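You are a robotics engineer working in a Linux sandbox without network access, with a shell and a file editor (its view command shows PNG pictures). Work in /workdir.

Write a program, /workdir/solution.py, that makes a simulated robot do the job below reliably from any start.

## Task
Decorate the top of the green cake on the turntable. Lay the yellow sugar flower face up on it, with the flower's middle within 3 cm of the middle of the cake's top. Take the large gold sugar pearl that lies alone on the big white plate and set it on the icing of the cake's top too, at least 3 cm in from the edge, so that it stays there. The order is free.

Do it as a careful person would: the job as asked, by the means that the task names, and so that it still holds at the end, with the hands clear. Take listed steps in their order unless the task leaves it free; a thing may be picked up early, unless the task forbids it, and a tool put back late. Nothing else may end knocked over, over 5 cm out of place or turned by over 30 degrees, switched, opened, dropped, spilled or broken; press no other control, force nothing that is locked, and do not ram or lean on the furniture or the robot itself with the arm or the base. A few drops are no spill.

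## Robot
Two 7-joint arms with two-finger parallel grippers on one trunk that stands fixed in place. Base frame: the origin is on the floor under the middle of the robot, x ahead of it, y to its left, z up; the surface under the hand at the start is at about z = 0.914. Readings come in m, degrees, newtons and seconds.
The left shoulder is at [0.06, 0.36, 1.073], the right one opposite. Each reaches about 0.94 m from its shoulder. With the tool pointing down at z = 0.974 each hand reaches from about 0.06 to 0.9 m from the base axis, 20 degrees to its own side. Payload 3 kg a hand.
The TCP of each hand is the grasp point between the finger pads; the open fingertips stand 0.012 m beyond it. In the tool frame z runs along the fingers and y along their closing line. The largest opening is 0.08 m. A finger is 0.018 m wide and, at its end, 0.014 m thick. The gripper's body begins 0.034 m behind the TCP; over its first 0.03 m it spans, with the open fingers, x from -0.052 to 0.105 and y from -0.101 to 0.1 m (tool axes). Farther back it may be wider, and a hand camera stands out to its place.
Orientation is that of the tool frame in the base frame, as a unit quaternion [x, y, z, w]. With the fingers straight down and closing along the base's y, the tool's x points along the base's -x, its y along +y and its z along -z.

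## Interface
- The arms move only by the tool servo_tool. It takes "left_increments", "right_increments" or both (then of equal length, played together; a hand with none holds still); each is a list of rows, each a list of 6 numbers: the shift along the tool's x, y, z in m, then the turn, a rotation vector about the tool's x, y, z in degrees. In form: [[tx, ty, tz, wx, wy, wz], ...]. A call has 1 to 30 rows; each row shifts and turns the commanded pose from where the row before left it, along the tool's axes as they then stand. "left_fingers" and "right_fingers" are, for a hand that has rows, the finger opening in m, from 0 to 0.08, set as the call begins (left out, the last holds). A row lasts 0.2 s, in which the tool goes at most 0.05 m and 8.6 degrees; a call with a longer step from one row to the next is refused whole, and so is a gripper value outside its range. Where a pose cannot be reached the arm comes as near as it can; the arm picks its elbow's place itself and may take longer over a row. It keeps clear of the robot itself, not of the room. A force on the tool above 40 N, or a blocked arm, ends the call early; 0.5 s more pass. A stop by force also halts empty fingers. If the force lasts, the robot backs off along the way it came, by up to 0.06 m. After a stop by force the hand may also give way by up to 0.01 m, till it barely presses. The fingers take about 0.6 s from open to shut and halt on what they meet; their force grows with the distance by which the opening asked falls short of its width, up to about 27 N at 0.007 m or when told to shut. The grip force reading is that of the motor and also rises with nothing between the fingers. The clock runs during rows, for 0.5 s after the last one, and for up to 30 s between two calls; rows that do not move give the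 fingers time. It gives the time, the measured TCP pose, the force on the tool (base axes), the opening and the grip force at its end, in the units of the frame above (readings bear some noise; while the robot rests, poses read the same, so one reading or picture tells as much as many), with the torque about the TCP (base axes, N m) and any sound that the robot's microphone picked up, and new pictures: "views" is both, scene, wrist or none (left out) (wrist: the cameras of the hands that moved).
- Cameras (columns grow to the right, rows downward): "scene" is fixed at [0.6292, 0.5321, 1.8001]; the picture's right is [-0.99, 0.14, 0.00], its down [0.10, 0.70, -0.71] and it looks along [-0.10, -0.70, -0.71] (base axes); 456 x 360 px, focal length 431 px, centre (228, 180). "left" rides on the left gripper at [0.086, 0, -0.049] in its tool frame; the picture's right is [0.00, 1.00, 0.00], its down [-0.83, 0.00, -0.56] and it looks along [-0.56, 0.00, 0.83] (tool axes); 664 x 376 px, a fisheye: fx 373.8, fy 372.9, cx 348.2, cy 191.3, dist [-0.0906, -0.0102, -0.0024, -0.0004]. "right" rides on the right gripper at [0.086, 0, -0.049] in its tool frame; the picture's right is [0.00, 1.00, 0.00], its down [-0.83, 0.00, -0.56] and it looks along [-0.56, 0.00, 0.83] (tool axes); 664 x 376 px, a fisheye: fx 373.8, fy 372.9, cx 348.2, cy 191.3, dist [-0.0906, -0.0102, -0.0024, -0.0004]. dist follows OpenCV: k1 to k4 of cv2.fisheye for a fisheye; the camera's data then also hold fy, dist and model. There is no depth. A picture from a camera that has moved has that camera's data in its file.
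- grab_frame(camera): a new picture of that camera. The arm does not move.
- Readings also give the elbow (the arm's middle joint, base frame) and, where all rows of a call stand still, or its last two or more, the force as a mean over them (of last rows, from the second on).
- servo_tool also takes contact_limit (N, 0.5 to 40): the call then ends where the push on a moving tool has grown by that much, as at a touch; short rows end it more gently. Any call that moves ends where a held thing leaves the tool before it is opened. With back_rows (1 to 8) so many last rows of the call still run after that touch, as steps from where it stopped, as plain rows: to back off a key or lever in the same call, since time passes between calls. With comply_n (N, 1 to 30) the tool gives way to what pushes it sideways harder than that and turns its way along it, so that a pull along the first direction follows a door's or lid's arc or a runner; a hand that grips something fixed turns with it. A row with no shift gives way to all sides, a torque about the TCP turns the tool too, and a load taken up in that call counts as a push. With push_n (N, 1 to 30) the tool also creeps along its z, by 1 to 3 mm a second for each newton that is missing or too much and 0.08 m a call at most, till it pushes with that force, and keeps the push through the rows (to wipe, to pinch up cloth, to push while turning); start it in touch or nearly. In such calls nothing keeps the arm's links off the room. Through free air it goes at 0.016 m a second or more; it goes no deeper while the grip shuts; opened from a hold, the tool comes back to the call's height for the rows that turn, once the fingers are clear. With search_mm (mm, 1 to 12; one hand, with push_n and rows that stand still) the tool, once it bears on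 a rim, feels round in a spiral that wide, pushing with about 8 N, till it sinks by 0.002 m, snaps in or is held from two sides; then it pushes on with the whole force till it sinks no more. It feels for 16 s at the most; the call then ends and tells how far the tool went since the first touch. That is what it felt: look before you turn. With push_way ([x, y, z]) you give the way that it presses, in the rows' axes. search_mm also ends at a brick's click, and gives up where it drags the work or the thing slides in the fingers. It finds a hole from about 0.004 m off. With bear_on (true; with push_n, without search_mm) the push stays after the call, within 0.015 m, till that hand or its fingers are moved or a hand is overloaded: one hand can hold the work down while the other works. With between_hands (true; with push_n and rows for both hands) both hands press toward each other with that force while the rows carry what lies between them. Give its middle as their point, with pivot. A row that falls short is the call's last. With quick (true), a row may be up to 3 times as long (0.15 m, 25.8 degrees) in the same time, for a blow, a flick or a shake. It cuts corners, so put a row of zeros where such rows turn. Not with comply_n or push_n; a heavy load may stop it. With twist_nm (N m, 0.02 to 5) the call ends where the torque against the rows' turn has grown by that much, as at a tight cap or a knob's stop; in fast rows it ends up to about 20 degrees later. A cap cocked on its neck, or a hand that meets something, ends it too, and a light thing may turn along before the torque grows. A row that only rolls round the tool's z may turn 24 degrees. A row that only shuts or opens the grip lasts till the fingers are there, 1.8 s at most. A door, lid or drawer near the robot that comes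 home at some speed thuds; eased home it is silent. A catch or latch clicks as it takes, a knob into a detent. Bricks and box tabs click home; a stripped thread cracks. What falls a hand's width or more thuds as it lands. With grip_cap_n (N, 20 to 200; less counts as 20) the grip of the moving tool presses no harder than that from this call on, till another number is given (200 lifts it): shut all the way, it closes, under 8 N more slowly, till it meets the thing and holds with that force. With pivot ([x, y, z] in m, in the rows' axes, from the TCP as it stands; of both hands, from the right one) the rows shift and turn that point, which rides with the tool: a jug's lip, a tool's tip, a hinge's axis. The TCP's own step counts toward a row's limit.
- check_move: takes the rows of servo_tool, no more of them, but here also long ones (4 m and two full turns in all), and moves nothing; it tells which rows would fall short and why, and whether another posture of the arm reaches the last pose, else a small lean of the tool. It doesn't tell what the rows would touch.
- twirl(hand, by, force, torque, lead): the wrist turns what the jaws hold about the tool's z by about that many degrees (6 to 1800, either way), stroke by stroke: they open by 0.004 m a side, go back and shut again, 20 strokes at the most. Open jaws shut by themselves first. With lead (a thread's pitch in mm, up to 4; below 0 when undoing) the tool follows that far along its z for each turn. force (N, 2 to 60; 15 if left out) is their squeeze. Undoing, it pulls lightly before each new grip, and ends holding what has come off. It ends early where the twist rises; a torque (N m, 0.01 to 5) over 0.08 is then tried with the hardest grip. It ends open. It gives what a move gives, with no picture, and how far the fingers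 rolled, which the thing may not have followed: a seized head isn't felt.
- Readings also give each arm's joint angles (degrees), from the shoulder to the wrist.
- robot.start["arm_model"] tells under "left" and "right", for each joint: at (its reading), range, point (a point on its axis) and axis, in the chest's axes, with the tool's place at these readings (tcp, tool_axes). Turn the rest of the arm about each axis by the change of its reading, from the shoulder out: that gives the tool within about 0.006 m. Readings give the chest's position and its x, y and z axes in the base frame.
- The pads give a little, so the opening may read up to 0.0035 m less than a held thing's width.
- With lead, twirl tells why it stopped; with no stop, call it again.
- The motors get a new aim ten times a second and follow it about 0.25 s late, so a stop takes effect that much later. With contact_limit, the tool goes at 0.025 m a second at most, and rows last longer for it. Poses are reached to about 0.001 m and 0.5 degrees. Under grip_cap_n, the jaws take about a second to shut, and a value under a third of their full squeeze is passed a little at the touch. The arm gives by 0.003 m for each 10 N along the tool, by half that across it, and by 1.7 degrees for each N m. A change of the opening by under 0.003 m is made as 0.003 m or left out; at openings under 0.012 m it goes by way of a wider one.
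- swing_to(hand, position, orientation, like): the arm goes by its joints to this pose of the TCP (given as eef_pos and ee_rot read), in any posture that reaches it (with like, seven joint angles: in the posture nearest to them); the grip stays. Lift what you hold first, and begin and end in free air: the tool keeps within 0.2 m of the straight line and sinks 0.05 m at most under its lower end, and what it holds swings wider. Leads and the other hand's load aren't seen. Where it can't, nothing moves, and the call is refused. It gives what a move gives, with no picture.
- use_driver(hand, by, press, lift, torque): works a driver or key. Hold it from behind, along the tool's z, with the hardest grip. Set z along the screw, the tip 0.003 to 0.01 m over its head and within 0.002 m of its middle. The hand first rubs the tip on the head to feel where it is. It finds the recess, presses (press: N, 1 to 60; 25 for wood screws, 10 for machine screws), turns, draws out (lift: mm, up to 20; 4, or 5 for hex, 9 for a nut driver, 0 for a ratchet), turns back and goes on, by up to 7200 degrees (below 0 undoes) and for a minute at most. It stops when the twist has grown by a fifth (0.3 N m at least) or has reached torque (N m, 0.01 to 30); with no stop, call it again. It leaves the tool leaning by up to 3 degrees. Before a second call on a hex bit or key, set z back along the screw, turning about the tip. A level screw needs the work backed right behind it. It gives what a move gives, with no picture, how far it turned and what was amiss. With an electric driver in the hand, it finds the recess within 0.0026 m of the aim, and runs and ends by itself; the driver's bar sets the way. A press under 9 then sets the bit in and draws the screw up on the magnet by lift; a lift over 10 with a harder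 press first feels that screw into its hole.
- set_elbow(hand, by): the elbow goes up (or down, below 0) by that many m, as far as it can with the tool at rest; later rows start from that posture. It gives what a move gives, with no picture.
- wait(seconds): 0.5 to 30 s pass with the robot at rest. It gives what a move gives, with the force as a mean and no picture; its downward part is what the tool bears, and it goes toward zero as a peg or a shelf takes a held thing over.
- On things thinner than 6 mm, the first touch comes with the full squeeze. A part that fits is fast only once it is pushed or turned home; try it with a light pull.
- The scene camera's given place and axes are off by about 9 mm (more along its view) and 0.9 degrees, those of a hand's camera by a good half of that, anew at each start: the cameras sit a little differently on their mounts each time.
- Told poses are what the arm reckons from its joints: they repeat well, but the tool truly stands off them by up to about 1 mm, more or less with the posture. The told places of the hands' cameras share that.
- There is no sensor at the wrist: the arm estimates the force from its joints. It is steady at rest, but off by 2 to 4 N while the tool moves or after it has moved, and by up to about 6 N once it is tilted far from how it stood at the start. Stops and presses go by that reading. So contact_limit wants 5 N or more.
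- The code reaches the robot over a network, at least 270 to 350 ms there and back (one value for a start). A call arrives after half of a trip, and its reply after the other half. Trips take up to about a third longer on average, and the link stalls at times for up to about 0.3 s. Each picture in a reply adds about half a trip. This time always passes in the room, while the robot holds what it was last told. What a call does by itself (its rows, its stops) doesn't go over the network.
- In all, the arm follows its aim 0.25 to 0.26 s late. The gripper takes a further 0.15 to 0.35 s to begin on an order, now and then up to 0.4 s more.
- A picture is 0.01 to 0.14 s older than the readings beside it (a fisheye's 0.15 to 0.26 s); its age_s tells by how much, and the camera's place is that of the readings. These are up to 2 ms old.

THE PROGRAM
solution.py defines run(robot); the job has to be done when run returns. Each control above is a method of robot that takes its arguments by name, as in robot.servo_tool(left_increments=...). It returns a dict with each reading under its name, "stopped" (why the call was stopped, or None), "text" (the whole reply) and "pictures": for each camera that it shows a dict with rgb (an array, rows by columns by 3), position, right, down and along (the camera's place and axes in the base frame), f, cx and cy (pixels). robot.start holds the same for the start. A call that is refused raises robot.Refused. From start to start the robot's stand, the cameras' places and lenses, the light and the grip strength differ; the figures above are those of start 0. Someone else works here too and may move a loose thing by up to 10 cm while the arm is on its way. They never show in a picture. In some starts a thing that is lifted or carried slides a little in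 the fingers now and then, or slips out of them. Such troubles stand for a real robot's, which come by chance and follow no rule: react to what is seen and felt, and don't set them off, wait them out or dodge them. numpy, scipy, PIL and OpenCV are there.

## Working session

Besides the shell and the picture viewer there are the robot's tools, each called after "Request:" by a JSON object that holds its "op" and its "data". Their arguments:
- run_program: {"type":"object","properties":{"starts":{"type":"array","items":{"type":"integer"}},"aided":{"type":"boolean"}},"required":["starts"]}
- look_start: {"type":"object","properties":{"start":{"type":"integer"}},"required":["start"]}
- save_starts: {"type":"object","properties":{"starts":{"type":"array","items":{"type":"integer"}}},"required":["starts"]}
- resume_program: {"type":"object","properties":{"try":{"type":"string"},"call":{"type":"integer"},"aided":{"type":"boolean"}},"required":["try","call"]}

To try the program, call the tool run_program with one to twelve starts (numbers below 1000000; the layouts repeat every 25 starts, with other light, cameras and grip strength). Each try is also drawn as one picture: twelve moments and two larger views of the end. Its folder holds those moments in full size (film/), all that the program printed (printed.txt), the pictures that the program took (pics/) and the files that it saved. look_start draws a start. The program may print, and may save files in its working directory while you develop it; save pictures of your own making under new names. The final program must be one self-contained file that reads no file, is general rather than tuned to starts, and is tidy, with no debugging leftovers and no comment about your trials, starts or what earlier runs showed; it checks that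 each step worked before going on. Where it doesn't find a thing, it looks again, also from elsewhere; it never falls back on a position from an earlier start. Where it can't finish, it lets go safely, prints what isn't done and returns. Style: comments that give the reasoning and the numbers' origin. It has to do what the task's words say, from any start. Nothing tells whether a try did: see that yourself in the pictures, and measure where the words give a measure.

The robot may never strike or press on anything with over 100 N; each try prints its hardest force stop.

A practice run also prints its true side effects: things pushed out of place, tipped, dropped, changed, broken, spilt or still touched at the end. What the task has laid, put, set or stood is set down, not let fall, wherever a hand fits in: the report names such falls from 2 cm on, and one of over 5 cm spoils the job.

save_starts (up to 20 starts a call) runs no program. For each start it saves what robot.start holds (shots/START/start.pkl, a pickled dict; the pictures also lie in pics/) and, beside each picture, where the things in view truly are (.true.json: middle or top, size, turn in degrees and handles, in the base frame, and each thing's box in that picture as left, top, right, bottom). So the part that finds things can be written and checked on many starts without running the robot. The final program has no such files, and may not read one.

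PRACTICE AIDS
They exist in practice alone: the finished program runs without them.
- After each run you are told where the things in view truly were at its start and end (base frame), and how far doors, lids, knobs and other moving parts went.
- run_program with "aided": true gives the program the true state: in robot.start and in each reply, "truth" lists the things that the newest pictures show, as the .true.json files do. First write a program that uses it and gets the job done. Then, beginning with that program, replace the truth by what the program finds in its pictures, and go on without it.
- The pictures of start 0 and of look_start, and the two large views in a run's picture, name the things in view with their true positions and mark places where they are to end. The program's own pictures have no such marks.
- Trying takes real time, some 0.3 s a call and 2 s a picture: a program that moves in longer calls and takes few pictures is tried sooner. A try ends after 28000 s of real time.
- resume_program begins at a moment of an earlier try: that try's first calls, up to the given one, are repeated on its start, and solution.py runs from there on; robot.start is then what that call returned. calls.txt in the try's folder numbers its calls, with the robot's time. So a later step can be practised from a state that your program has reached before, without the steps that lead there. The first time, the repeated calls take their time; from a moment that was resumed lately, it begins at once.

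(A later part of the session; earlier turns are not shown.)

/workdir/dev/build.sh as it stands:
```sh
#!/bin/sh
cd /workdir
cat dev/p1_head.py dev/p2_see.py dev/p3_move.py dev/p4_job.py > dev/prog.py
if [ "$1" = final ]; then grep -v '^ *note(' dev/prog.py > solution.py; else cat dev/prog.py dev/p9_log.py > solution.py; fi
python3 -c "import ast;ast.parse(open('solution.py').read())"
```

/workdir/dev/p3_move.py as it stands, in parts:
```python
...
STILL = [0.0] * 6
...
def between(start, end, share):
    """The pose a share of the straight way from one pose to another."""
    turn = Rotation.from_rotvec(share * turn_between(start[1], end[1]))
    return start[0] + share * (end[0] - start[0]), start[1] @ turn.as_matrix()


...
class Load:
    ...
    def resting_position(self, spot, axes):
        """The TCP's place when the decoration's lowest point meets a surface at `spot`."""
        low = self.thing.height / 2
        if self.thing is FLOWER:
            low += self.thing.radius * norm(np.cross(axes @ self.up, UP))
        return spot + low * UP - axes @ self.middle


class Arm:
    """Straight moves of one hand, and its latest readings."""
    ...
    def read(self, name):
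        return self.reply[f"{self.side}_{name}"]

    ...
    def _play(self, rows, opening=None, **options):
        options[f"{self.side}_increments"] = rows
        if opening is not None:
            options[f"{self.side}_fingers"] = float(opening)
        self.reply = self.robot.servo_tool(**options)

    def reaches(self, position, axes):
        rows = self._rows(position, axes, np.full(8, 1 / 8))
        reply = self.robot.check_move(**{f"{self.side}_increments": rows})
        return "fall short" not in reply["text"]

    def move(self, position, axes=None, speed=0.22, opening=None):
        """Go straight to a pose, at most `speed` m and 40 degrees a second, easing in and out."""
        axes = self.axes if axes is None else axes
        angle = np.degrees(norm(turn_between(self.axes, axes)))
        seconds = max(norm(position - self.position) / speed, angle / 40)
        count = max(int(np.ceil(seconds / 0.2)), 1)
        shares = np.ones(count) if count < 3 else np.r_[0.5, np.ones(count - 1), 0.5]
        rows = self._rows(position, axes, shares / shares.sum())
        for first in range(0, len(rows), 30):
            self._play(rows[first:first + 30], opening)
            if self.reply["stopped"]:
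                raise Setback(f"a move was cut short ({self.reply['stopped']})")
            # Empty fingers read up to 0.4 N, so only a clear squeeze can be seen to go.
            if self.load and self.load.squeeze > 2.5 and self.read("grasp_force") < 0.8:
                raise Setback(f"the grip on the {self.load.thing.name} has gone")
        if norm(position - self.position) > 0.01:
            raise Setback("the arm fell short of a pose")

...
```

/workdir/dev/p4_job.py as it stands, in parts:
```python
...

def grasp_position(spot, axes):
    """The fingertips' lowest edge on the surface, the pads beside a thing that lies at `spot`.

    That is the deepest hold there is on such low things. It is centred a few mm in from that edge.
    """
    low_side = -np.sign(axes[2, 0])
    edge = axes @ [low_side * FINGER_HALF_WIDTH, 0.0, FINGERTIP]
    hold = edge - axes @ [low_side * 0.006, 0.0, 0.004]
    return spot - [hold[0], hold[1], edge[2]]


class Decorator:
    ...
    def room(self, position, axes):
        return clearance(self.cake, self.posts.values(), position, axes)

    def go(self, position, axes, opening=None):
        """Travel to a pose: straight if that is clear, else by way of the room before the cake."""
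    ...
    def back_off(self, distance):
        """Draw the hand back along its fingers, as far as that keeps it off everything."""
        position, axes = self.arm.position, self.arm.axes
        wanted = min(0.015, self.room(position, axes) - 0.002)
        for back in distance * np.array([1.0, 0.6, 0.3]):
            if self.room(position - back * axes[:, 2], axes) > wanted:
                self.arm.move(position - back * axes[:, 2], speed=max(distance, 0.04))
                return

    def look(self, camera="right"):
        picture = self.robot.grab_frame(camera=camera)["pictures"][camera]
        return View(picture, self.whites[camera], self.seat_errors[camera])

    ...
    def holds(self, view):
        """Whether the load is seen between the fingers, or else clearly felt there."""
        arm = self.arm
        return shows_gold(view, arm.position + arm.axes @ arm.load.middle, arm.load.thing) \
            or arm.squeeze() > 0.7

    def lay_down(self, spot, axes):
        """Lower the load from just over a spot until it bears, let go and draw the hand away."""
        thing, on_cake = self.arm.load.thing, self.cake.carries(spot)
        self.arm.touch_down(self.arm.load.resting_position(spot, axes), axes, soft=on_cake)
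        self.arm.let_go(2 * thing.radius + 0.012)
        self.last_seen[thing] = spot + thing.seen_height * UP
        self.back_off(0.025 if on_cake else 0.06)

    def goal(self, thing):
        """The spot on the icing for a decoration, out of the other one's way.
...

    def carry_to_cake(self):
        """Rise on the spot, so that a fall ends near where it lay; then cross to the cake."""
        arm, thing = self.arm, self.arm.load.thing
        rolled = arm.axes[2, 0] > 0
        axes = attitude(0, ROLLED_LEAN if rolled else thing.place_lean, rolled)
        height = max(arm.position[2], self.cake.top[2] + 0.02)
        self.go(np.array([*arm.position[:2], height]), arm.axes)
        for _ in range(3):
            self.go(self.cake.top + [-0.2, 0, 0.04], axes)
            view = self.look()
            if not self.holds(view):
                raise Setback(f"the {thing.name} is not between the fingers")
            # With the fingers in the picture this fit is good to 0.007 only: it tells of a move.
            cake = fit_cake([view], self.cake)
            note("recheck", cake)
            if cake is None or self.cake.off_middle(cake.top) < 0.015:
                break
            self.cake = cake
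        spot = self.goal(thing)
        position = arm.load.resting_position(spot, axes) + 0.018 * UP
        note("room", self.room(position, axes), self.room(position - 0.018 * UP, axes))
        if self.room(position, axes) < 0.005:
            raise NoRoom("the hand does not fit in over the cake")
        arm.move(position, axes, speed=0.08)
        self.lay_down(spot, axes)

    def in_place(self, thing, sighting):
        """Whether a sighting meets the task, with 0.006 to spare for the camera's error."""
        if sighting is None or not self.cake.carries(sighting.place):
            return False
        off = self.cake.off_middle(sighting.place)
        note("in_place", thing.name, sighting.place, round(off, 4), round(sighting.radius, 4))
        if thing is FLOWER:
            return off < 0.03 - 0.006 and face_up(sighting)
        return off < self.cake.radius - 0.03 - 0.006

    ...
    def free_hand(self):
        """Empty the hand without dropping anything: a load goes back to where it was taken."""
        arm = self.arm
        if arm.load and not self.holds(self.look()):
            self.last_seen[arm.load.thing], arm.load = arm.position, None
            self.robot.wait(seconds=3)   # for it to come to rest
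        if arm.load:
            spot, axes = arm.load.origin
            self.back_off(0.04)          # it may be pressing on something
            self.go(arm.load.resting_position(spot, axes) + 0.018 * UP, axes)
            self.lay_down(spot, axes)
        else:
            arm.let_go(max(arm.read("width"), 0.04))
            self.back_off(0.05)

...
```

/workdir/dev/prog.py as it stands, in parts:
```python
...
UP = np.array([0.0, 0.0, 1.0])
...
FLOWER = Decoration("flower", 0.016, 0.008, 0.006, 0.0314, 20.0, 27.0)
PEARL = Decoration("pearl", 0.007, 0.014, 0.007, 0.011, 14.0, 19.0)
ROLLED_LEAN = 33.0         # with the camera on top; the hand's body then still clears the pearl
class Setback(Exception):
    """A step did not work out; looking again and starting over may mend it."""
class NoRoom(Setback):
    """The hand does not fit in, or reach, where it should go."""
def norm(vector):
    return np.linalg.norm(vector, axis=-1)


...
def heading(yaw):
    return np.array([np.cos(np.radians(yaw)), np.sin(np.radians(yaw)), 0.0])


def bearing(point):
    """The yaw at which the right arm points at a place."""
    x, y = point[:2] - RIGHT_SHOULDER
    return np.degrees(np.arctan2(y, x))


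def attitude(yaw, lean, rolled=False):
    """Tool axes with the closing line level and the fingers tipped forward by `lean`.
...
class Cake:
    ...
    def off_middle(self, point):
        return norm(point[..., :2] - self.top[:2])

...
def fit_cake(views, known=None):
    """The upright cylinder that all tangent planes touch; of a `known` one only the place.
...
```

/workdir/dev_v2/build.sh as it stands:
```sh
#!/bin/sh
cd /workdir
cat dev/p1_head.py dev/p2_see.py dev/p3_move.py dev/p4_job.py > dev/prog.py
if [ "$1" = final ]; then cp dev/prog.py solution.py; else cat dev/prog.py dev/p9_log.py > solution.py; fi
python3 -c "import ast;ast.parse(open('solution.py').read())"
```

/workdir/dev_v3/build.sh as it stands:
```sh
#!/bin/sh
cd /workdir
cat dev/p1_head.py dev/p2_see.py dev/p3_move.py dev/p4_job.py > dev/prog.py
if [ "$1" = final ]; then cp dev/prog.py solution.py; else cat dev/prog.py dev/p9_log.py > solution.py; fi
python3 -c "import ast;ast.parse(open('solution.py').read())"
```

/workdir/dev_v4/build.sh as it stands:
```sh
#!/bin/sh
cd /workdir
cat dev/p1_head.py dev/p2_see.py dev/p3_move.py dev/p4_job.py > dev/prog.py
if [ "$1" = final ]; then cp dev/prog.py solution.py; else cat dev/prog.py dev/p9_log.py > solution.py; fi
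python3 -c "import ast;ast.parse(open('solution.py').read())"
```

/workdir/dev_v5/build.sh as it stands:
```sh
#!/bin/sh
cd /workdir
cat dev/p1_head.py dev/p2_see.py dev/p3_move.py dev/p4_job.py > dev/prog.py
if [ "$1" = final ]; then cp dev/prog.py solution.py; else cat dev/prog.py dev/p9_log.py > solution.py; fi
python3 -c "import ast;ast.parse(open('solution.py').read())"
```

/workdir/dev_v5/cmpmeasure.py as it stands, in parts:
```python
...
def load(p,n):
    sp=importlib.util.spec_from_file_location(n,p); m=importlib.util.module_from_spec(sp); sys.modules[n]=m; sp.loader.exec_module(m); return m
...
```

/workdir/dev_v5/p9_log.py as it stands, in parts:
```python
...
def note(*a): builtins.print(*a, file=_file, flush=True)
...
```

View /workdir/runs/029_start34/film.png

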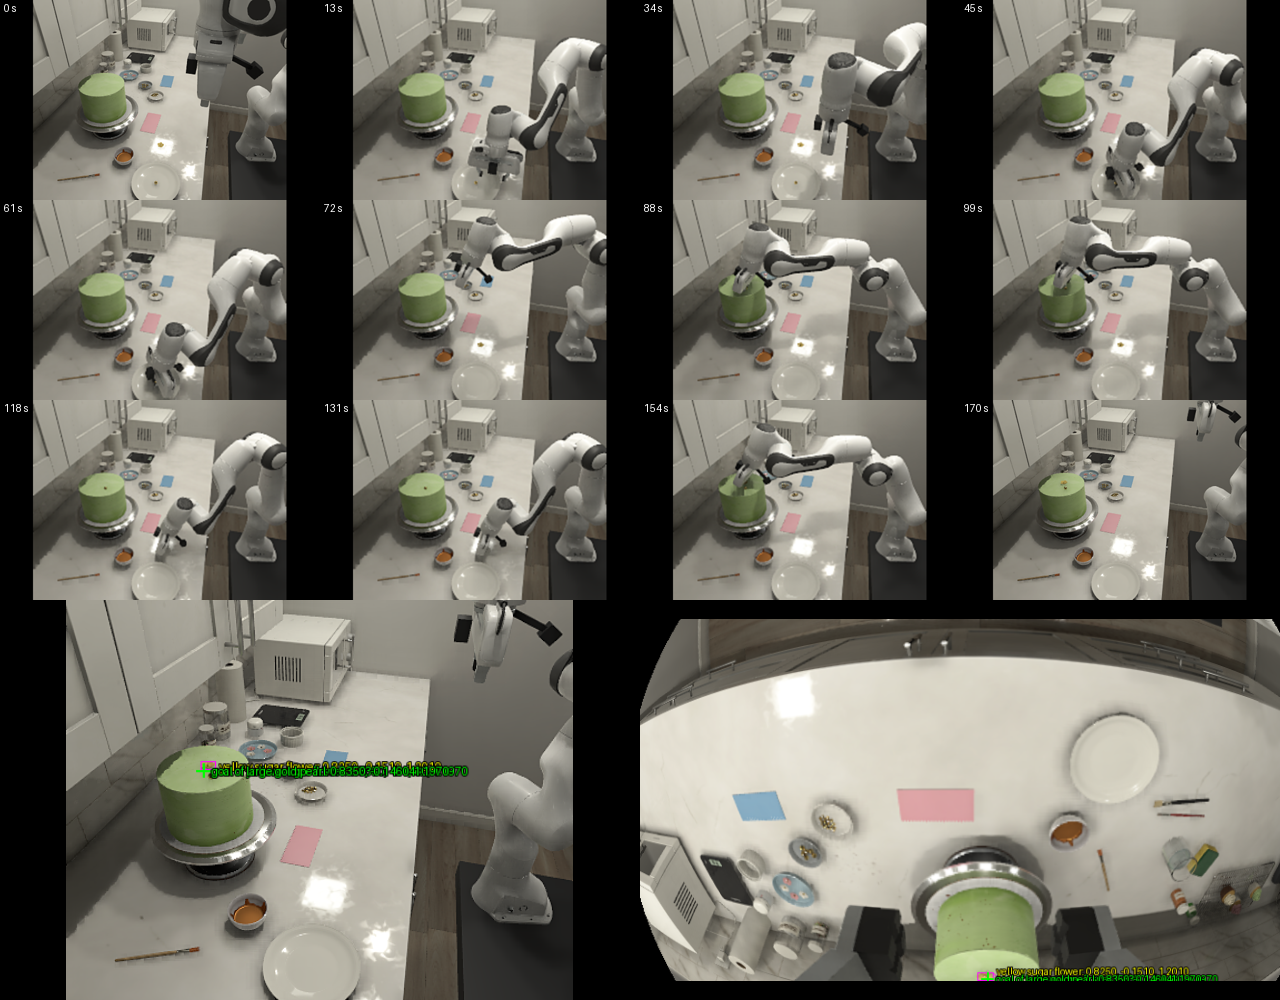

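```bash
cd /workdir; cp -r dev dev_v6; python3 - <<'E'
import re
p='dev/p4_job.py'; s=open(p).read()
old=s[s.index("    def carry_to_cake(self):"):s.index("    def in_place(self")]
new='''    def placing_axes(self, spot, lean, rolled):
        """The tool's axes for laying the load on a spot of the cake.

        That may be at the very end of the arm's reach, where the hand could not draw back. So 0.01
        should be spare; each further degree of lean brings the wrist 0.0035 nearer the shoulder.
        """
        best = None
        for tip in (0, 4, 8):
            axes = attitude(0, lean + tip, rolled)
            position = self.arm.load.resting_position(spot, axes) + HOVER
            note("room", tip, self.room(position, axes), self.room(position - HOVER, axes))
            if self.room(position, axes) > 0.005:
                best = axes
                if self.arm.reaches(position + 0.01 * heading(bearing(spot)), axes):
                    break
        if best is None:
            raise NoRoom("the hand does not fit in over the cake")
        return best

    def carry_to_cake(self):
        """Rise on the spot, so that a fall ends near where it lay; then cross to the cake."""
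        arm, thing = self.arm, self.arm.load.thing
        rolled = arm.axes[2, 0] > 0
        lean = ROLLED_LEAN if rolled else thing.place_lean
        height = max(arm.position[2], self.cake.top[2] + 0.02)
        self.go(np.array([*arm.position[:2], height]), arm.axes)
        for _ in range(3):
            self.go(self.cake.top + [-0.2, 0, 0.04], attitude(0, lean, rolled))
            view = self.look()
            if not self.holds(view):
                raise Setback(f"the {thing.name} is not between the fingers")
            # With the fingers in the picture this fit is good to 0.007 only: it tells of a move.
            cake = fit_cake([view], self.cake)
            note("recheck", cake)
            if cake is None or self.cake.off_middle(cake.top) < 0.015:
                break
            self.cake = cake
        spot = self.goal(thing)
        axes = self.placing_axes(spot, lean, rolled)
        arm.move(arm.load.resting_position(spot, axes) + HOVER, axes, speed=0.08)
        self.lay_down(spot, axes)

'''
s=s.replace(old,new)
s=s.replace("self.go(arm.load.resting_position(spot, axes) + 0.018 * UP, axes)","self.go(arm.load.resting_position(spot, axes) + HOVER, axes)")
s=s.replace('''        """Draw the hand back along its fingers, as far as that keeps it off everything."""''','''        """Draw the hand back along its fingers, as far as there is room and the arm reaches."""''')
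s=s.replace("self.arm.move(position - back * axes[:, 2], speed=max(distance, 0.04))","self.arm.move(position - back * axes[:, 2], speed=max(distance, 0.04), slack=back)")
s=s.replace('''- job

def grasp_position''','''- job

HOVER = 0.018 * UP   # a load comes in this high over its spot: just over a pearl that lies there


def grasp_position''') if False else s.replace("\ndef grasp_position(spot, axes):","\nHOVER = 0.018 * UP   # a load comes in this high over its spot: just clear of a lying pearl\n\n\ndef grasp_position(spot, axes):")
open(p,'w').write(s)
p='dev/p3_move.py'; s=open(p).read()
s=s.replace("def move(self, position, axes=None, speed=0.22, opening=None):","def move(self, position, axes=None, speed=0.22, opening=None, slack=0.01):")
s=s.replace("if norm(position - self.position) > 0.01:","if norm(position - self.position) > slack:")
open(p,'w').write(s)
E
sed -n 1,8p dev/p4_job.py; sh dev/build.sh; cat > /tmp/drop.py <<'E'

DROPS=2; WHO=(FLOWER,PEARL)
_st=dict(n={FLOWER:0,PEARL:0},stage=None,k=0)
_rng=np.random.default_rng()
_cc=Decorator.carry_to_cake
def _carry(self):
    _st['k']=0; _st['stage']=None; t=self.arm.load.thing
    if t in WHO and _st['n'][t]<DROPS: _st['stage']=_rng.choice([1,1,2,2,3,3]); _st['n'][t]+=1
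    try: _cc(self)
    finally: _st['stage']=None
Decorator.carry_to_cake=_carry
_mv=Arm.move
def _move(self,position,axes=None,speed=0.22,opening=None,slack=0.01):
    _st['k']+=1
    if _st['stage']==_st['k']:
        _st['stage']=None; axes=self.axes if axes is None else axes
        u=_rng.uniform(0.1,0.9); p,a=between((self.position,self.axes),(position,axes),u)
        note('DROP',_st['k'],p)
        _mv(self,p,a,speed); g=self.load.thing.grip
        try: _mv(self,position,axes,speed,g+0.006)
        finally: self._play([STILL],g)
        return
    _mv(self,position,axes,speed,opening,slack)
Arm.move=_move
E
cat dev/story.py
```

```text
# ---------------------------------------------------------------- the job

HOVER = 0.018 * UP   # a load comes in this high over its spot: just clear of a lying pearl


def grasp_position(spot, axes):
    """The fingertips' lowest edge on the surface, the pads beside a thing that lies at `spot`.

import sys,glob,re
for r in sorted(glob.glob(f'runs/{sys.argv[1]}_*/log.txt')):
    L=open(r).read().split('\n'); out=[]; seen=False
    for l in L:
        m=re.search(r'TRUTH (yel|lar).*?\(\[(.*?)\], (.*?), (.*?)\)',l)
        if m and seen and eval(m[2])[2]<1.207 and not(1.09<eval(m[2])[2]<1.15): out.append(f"{m[1][0]}({m[2].replace(' ','').replace('0.','.')}t{m[4]})")
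        if l.startswith('cake'): seen=True
        if l.startswith('DROP'): out.append('DROP'+l[5])
        if l.startswith('pinch'): out.append('P%.0f:%.1f'%(1000*float(l.split()[2]),sum(eval(l[l.index('['):]))/4))
        if l.startswith('Setback'): out.append('<'+l[9:52].replace('the ','')+'>')
        if l.startswith('in_place'): out.append('@'+l.split(']')[1].split()[0])
        if 'stopped in' in l and not l.startswith('Setback'): out.append('!'+l[l.index('hand):')+6:][:22])
        if l.startswith(('Done','Not done')): out.append(l[:20])
    o=[]
    for x in out:
        if not o or o[-1]!=x: o.append(x)
    print(r[9:-8],*o)
```

Request:
{"op": "run_program", "data": {"starts": [2,17,22,3,10,5], "aided": true}}

```text
start 2: the program ran to its end; ended at 176 s after 137 calls; force stops 0; side effects: none; picture: runs/031_start2/film.png
truly, at the start (base frame, m): yellow sugar flower middle [0.54, -0.05, 0.918], turned -90.0 degrees; cake top top [0.835, -0.097, 1.197], turned -90.0 degrees; large gold pearl middle [0.51, 0.16, 0.927], turned -90.0 degrees
truly, at the end (base frame, m): yellow sugar flower middle [0.823, -0.099, 1.201], turned -126.0 degrees; cake top top [0.835, -0.097, 1.197], turned -90.0 degrees; top tool cabinet drawer middle [0.552, 0.535, 0.779], slid to 0.0 (shut 0.0, open 0.475); wide black brush middle [0.614, 0.388, 0.919], turned -86.0 degrees
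truly, parts that move: top tool cabinet drawer slides from 0 (shut) to 475 (open) mm: 0 at the start, 0 to 0 on the way, 0 at the end; wide black brush bristles turns from 0 (shut) to 55 (open) degrees: 0.4 at the start, 0.4 to 0.4 on the way, 0.4 at the end; turntable platter turns from 0 (shut) to 360 (open) degrees: 0 at the start, 0 to 0.5 on the way, 0.4 at the end; wooden paint brush bristles turns from 0 (shut) to 55 (open) degrees: 0.3 at the start, 0.3 to 0.3 on the way, 0.3 at the end; fine red brush bristles turns from 0 (shut) to 55 (open) degrees: 0.3 at the start, 0.3 to 0.3 on the way, 0.3 at the end; third wall cupboard cupboard door turns from 0 (shut) to 94 (open) degrees: 0 at the start, 0 to 0 on the way, 0 at the end
Done: the flower and the pearl lie on the cake.

start 17: the program ran to its end; ended at 169 s after 132 calls; force stops 0; side effects: none; picture: runs/031_start17/film.png
truly, at the start (base frame, m): yellow sugar flower middle [0.54, -0.05, 0.918], turned -90.0 degrees; cake top top [0.835, -0.097, 1.197], turned -90.0 degrees; large gold pearl middle [0.51, 0.16, 0.927], turned -90.0 degrees
truly, at the end (base frame, m): yellow sugar flower middle [0.825, -0.1, 1.201], turned -126.0 degrees; cake top top [0.835, -0.097, 1.197], turned -90.0 degrees; large gold pearl middle [0.798, -0.055, 1.204], turned -128.0 degrees; top tool cabinet drawer middle [0.552, 0.535, 0.779], slid to 0.0 (shut 0.0, open 0.475); wide black brush middle [0.614, 0.388, 0.919], turned -86.0 degrees
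truly, parts that move: top tool cabinet drawer slides from 0 (shut) to 475 (open) mm: 0 at the start, 0 to 0 on the way, 0 at the end; wide black brush bristles turns from 0 (shut) to 55 (open) degrees: 0.4 at the start, 0.4 to 0.4 on the way, 0.4 at the end; wooden paint brush bristles turns from 0 (shut) to 55 (open) degrees: 0.3 at the start, 0.3 to 0.3 on the way, 0.3 at the end; turntable platter turns from 0 (shut) to 360 (open) degrees: 0 at the start, -0.1 to 0.2 on the way, 0.1 at the end; fine red brush bristles turns from 0 (shut) to 55 (open) degrees: 0.3 at the start, 0.3 to 0.3 on the way, 0.3 at the end; third wall cupboard cupboard door turns from 0 (shut) to 94 (open) degrees: 0 at the start, 0 to 0 on the way, 0 at the end
Done: the flower and the pearl lie on the cake.

start 22: the program ran to its end; ended at 176 s after 135 calls; force stops 0; side effects: none; picture: runs/031_start22/film.png
truly, at the start (base frame, m): yellow sugar flower middle [0.54, -0.05, 0.918], turned -90.0 degrees; cake top top [0.835, -0.097, 1.197], turned -90.0 degrees
truly, at the end (base frame, m): yellow sugar flower middle [0.824, -0.102, 1.201], turned -127.0 degrees; cake top top [0.835, -0.097, 1.197], turned -90.0 degrees; large gold pearl middle [0.798, -0.057, 1.204], turned -128.0 degrees; top tool cabinet drawer middle [0.552, 0.535, 0.779], slid to 0.0 (shut 0.0, open 0.475); wide black brush middle [0.614, 0.388, 0.919], turned -86.0 degrees
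truly, parts that move: top tool cabinet drawer slides from 0 (shut) to 475 (open) mm: 0 at the start, 0 to 0 on the way, 0 at the end; wide black brush bristles turns from 0 (shut) to 55 (open) degrees: 0.4 at the start, 0.4 to 0.4 on the way, 0.4 at the end; wooden paint brush bristles turns from 0 (shut) to 55 (open) degrees: 0.3 at the start, 0.3 to 0.3 on the way, 0.3 at the end; turntable platter turns from 0 (shut) to 360 (open) degrees: 0 at the start, -0.1 to 0.3 on the way, 0.3 at the end; fine red brush bristles turns from 0 (shut) to 55 (open) degrees: 0.3 at the start, 0.3 to 0.3 on the way, 0.3 at the end; third wall cupboard cupboard door turns from 0 (shut) to 94 (open) degrees: 0 at the start, 0 to 0 on the way, 0 at the end
Done: the flower and the pearl lie on the cake.

start 3: the program ran to its end; ended at 173 s after 130 calls; force stops 0; side effects: none; picture: runs/031_start3/film.png
truly, at the start (base frame, m): yellow sugar flower middle [0.54, -0.1, 0.918], turned -90.0 degrees; cake top top [0.835, -0.146, 1.197], turned -90.0 degrees; large gold pearl middle [0.51, 0.11, 0.927], turned -90.0 degrees
truly, at the end (base frame, m): yellow sugar flower middle [0.825, -0.152, 1.201], turned -126.0 degrees; cake top top [0.835, -0.146, 1.197], turned -90.0 degrees; large gold pearl middle [0.798, -0.106, 1.204], turned -126.0 degrees
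truly, parts that move: wide black brush bristles turns from 0 (shut) to 55 (open) degrees: 0.4 at the start, 0.4 to 0.4 on the way, 0.4 at the end; wooden paint brush bristles turns from 0 (shut) to 55 (open) degrees: 0.3 at the start, 0.3 to 0.3 on the way, 0.3 at the end; turntable platter turns from 0 (shut) to 360 (open) degrees: 0 at the start, -0.4 to 0.4 on the way, 0.1 at the end; fine red brush bristles turns from 0 (shut) to 55 (open) degrees: 0.3 at the start, 0.3 to 0.3 on the way, 0.3 at the end; top tool cabinet drawer slides from 0 (shut) to 475 (open) mm: 0 at the start, 0 to 0 on the way, 0 at the end; third wall cupboard cupboard door turns from 0 (shut) to 94 (open) degrees: 0 at the start, 0 to 0 on the way, 0 at the end
Done: the flower and the pearl lie on the cake.

start 10: the program ran to its end; ended at 167 s after 132 calls; force stops 0; side effects: none; picture: runs/031_start10/film.png
truly, at the start (base frame, m): yellow sugar flower middle [0.54, -0.15, 0.918], turned -90.0 degrees; cake top top [0.835, -0.197, 1.197], turned -90.0 degrees; large gold pearl middle [0.51, 0.06, 0.927], turned -90.0 degrees
truly, at the end (base frame, m): yellow sugar flower middle [0.825, -0.201, 1.201], turned -161.0 degrees; cake top top [0.835, -0.197, 1.197], turned -90.0 degrees; large gold pearl middle [0.796, -0.157, 1.204], turned -122.0 degrees
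truly, parts that move: wide black brush bristles turns from 0 (shut) to 55 (open) degrees: 0.4 at the start, 0.4 to 0.4 on the way, 0.4 at the end; turntable platter turns from 0 (shut) to 360 (open) degrees: 0 at the start, -0.3 to 0.5 on the way, 0.4 at the end; wooden paint brush bristles turns from 0 (shut) to 55 (open) degrees: 0.3 at the start, 0.3 to 0.3 on the way, 0.3 at the end; top tool cabinet drawer slides from 0 (shut) to 475 (open) mm: 0 at the start, 0 to 0 on the way, 0 at the end; fine red brush bristles turns from 0 (shut) to 55 (open) degrees: 0.3 at the start, 0.3 to 0.3 on the way, 0.3 at the end; third wall cupboard cupboard door turns from 0 (shut) to 94 (open) degrees: 0 at the start, 0 to 0 on the way, 0 at the end; left base cupboard door turns from 0 (shut) to 108 (open) degrees: 0 at the start, 0 to 0 on the way, 0 at the end
Setback: the flower is no longer where it was.
Done: the flower and the pearl lie on the cake.

start 5: the program ran to its end; ended at 164 s after 123 calls; force stops 0; side effects: none; picture: runs/031_start5/film.png
truly, at the start (base frame, m): yellow sugar flower middle [0.49, -0.15, 0.918], turned -90.0 degrees; cake top top [0.785, -0.196, 1.197], turned -90.0 degrees; large gold pearl middle [0.46, 0.06, 0.927], turned -90.0 degrees
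truly, at the end (base frame, m): yellow sugar flower middle [0.774, -0.201, 1.201], turned -90.0 degrees; cake top top [0.785, -0.196, 1.197], turned -90.0 degrees; large gold pearl middle [0.747, -0.159, 1.204], turned -125.0 degrees
truly, parts that move: wide black brush bristles turns from 0 (shut) to 55 (open) degrees: 0.4 at the start, 0.4 to 0.4 on the way, 0.4 at the end; wooden paint brush bristles turns from 0 (shut) to 55 (open) degrees: 0.3 at the start, 0.3 to 0.3 on the way, 0.3 at the end; turntable platter turns from 0 (shut) to 360 (open) degrees: 0 at the start, -0.1 to 0.1 on the way, -0.1 at the end; top tool cabinet drawer slides from 0 (shut) to 475 (open) mm: 0 at the start, 0 to 0 on the way, 0 at the end; fine red brush bristles turns from 0 (shut) to 55 (open) degrees: 0.3 at the start, 0.3 to 0.3 on the way, 0.3 at the end; third wall cupboard cupboard door turns from 0 (shut) to 94 (open) degrees: 0 at the start, 0 to 0 on the way, 0 at the end
Done: the flower and the pearl lie on the cake.
```

```bash
cd /workdir; for s in 2 17 22 3 10 5; do echo == $s; grep -E "^(room|touch|   CHECK|in_place)" runs/031_start$s/log.txt | cut -c1-170; done; sh dev/build.sh; cat /tmp/drop.py >> solution.py
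```

```text
== 2
touch 0.1 [0.0, 0.1, 0.4, -0.3, -0.3, -0.1, -0.2, 0.7, 1.0, 3.8]
room 0 0.02614679468013964 0.015722149684833875
   CHECK right hand would fall short: row 8 (row 8: the arm is stretched; short by 0.022 m and 0.0 degrees; no clear posture reaches the last pose from here; it does with
room 4 0.03306140758913134 0.015061407589131326
   CHECK right hand would fall short: row 8 (row 8: the arm is stretched; short by 0.005 m and 0.0 degrees; no clear posture reaches the last pose from here; it does with
room 8 0.03236139112598413 0.014361391125984113
touch 2.0 [-0.4, -0.1, -0.3, -0.3, -0.2, 0.7, 1.1, 2.1]
in_place pearl [ 0.7965 -0.0539  1.2036] 0.0569 0.0065
touch 0.4 [-1.9, -1.3, -1.3, -1.2, -0.9, -0.6, 0.2, 0.3, 2.1]
room 0 0.017936990202546046 0.010005202956317252
touch -0.5 [0.0, -0.5, -0.4, -0.1, 0.2, 0.3, 1.2, 1.4, 1.1, 1.0]
in_place flower [ 0.8252 -0.097   1.2026] 0.0113 0.0156
in_place pearl [ 0.7976 -0.0539  1.2036] 0.0561 0.0066
in_place flower [ 0.8258 -0.0971  1.2026] 0.0108 0.0157
== 17
touch -0.9 [1.2, 1.9, 1.5, 1.3, 1.3, 1.3, 1.2, 1.6, 1.6, 3.0, 4.2]
room 0 0.027394348968196584 0.015639707585468177
   CHECK right hand would fall short: row 8 (row 8: the arm is stretched; short by 0.021 m and 0.0 degrees; no clear posture reaches the last pose from here; it does with
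room 4 0.03290864209388 0.014908642093879987
   CHECK right hand would fall short: row 8 (row 8: the arm is stretched; short by 0.005 m and 0.0 degrees; no clear posture reaches the last pose from here; it does with
room 8 0.03213904649298405 0.014139046492984031
touch 2.5 [0.0, -0.3, -0.2, 0.3, 1.8]
in_place pearl [ 0.7987 -0.054   1.2055] 0.0566 0.0066
touch -0.5 [-0.2, -0.4, -0.2, 0.4, 0.2, 0.2, 0.4, -0.2, 0.2, 2.0]
room 0 0.017770197425919114 0.009896042746945981
touch -0.4 [0.0, 0.3, 0.3, 0.2, -0.4, 0.6, 0.5, 0.3, 0.2]
in_place flower [ 0.8262 -0.0987  1.2045] 0.0115 0.0158
in_place pearl [ 0.7987 -0.0538  1.2055] 0.0567 0.0067
in_place flower [ 0.8258 -0.0985  1.2045] 0.0118 0.0158
== 22
touch 0.5 [0.3, 0.1, 0.1, -0.7, -0.3, -0.2, 0.8, 1.9]
room 0 0.026498716442894078 0.015710267478868944
   CHECK right hand would fall short: row 8 (row 8: the arm is stretched; short by 0.022 m and 0.0 degrees; no clear posture reaches the last pose from here; it does with
room 4 0.03303714454707496 0.015037144547074943
   CHECK right hand would fall short: row 8 (row 8: the arm is stretched; short by 0.006 m and 0.0 degrees; no clear posture reaches the last pose from here; it does with
room 8 0.0323248654549384 0.014324865454938385
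touch 0.6 [-0.1, -0.1, -0.4, 0.2, 0.2, 0.3, 1.0, 1.0, 2.0, 3.5]
in_place pearl [ 0.7986 -0.057   1.2042] 0.0553 0.0066
touch 0.5 [-0.4, -0.4, -0.3, -0.7, 0.0, 0.1, 0.0, 0.4, 0.8, 3.2]
room 0 0.017090920240003516 0.008997554644414998
touch -0.1 [0.0, 0.3, 0.3, 0.4, -0.5, -0.5, -1.0, -0.4, 0.2]
in_place flower [ 0.8258 -0.1022  1.2032] 0.0126 0.0157
in_place pearl [ 0.7986 -0.057   1.2042] 0.0552 0.0066
in_place flower [ 0.8252 -0.1021  1.2032] 0.0131 0.0157
== 3
touch 1.1 [1.2, 1.2, 1.2, 1.2, 1.2, 1.9, 3.7]
room 0 0.026339426779294017 0.015617460121463811
touch 3.0 [0.8, 0.3, 1.2, 1.5, 1.7, 2.6, 4.9]
in_place pearl [ 0.7981 -0.1057  1.2012] 0.055 0.0068
touch 1.5 [-0.6, -0.7, -0.7, -0.8, -0.5, -0.6, 1.8]
room 0 0.015466302408515526 0.007666675625890969
touch 1.7 [0.8, 0.7, 0.7, 0.5, 2.1, 1.2, 3.1]
in_place flower [ 0.8261 -0.1523  1.2002] 0.0111 0.0158
in_place pearl [ 0.7987 -0.1063  1.2012] 0.0542 0.0068
in_place flower [ 0.8261 -0.1526  1.2002] 0.0113 0.0159
== 10
touch 2.1 [0.8, 0.8, 0.9, 2.2, 2.7]
room 0 0.026278274547820484 0.015621587617785648
touch 5.8 [1.7, 3.5, 5.1]
in_place pearl [ 0.7973 -0.1565  1.2028] 0.0558 0.0067
touch 0.8 [3.3, 3.1, 3.5, 4.1, 4.0, 3.9, 5.1, 5.8]
room 0 0.017033556749337146 0.009001592399341465
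touch 0.4 [0.0, 2.0, 2.5, 2.8, 2.8, 2.4, 3.1, 2.8, 3.4]
in_place flower [ 0.8254 -0.2017  1.2018] 0.0118 0.0157
in_place pearl [ 0.7966 -0.157   1.2028] 0.056 0.0067
in_place flower [ 0.8253 -0.2015  1.2018] 0.0119 0.0157
== 5
touch 1.0 [3.2, 3.1, 3.0, 2.9, 3.5, 3.4, 5.6]
room 0 0.026667829556551823 0.015597801565257585
touch 4.6 [1.9, 1.4, 3.5]
in_place pearl [ 0.7478 -0.1596  1.2033] 0.0537 0.0067
touch 0.6 [3.0, 3.0, 2.7, 2.6, 2.0, 2.0, 4.0, 4.8]
room 0 0.016170732008606574 0.007981422874342827
touch -0.0 [0.0, 2.3, 2.2, 1.9, 2.2, 2.2, 1.9, 1.6, 1.5, 1.9]
in_place flower [ 0.7752 -0.2023  1.2023] 0.012 0.0157
in_place pearl [ 0.7484 -0.1597  1.2033] 0.0532 0.0067
in_place flower [ 0.7754 -0.2025  1.2023] 0.0119 0.0157
```

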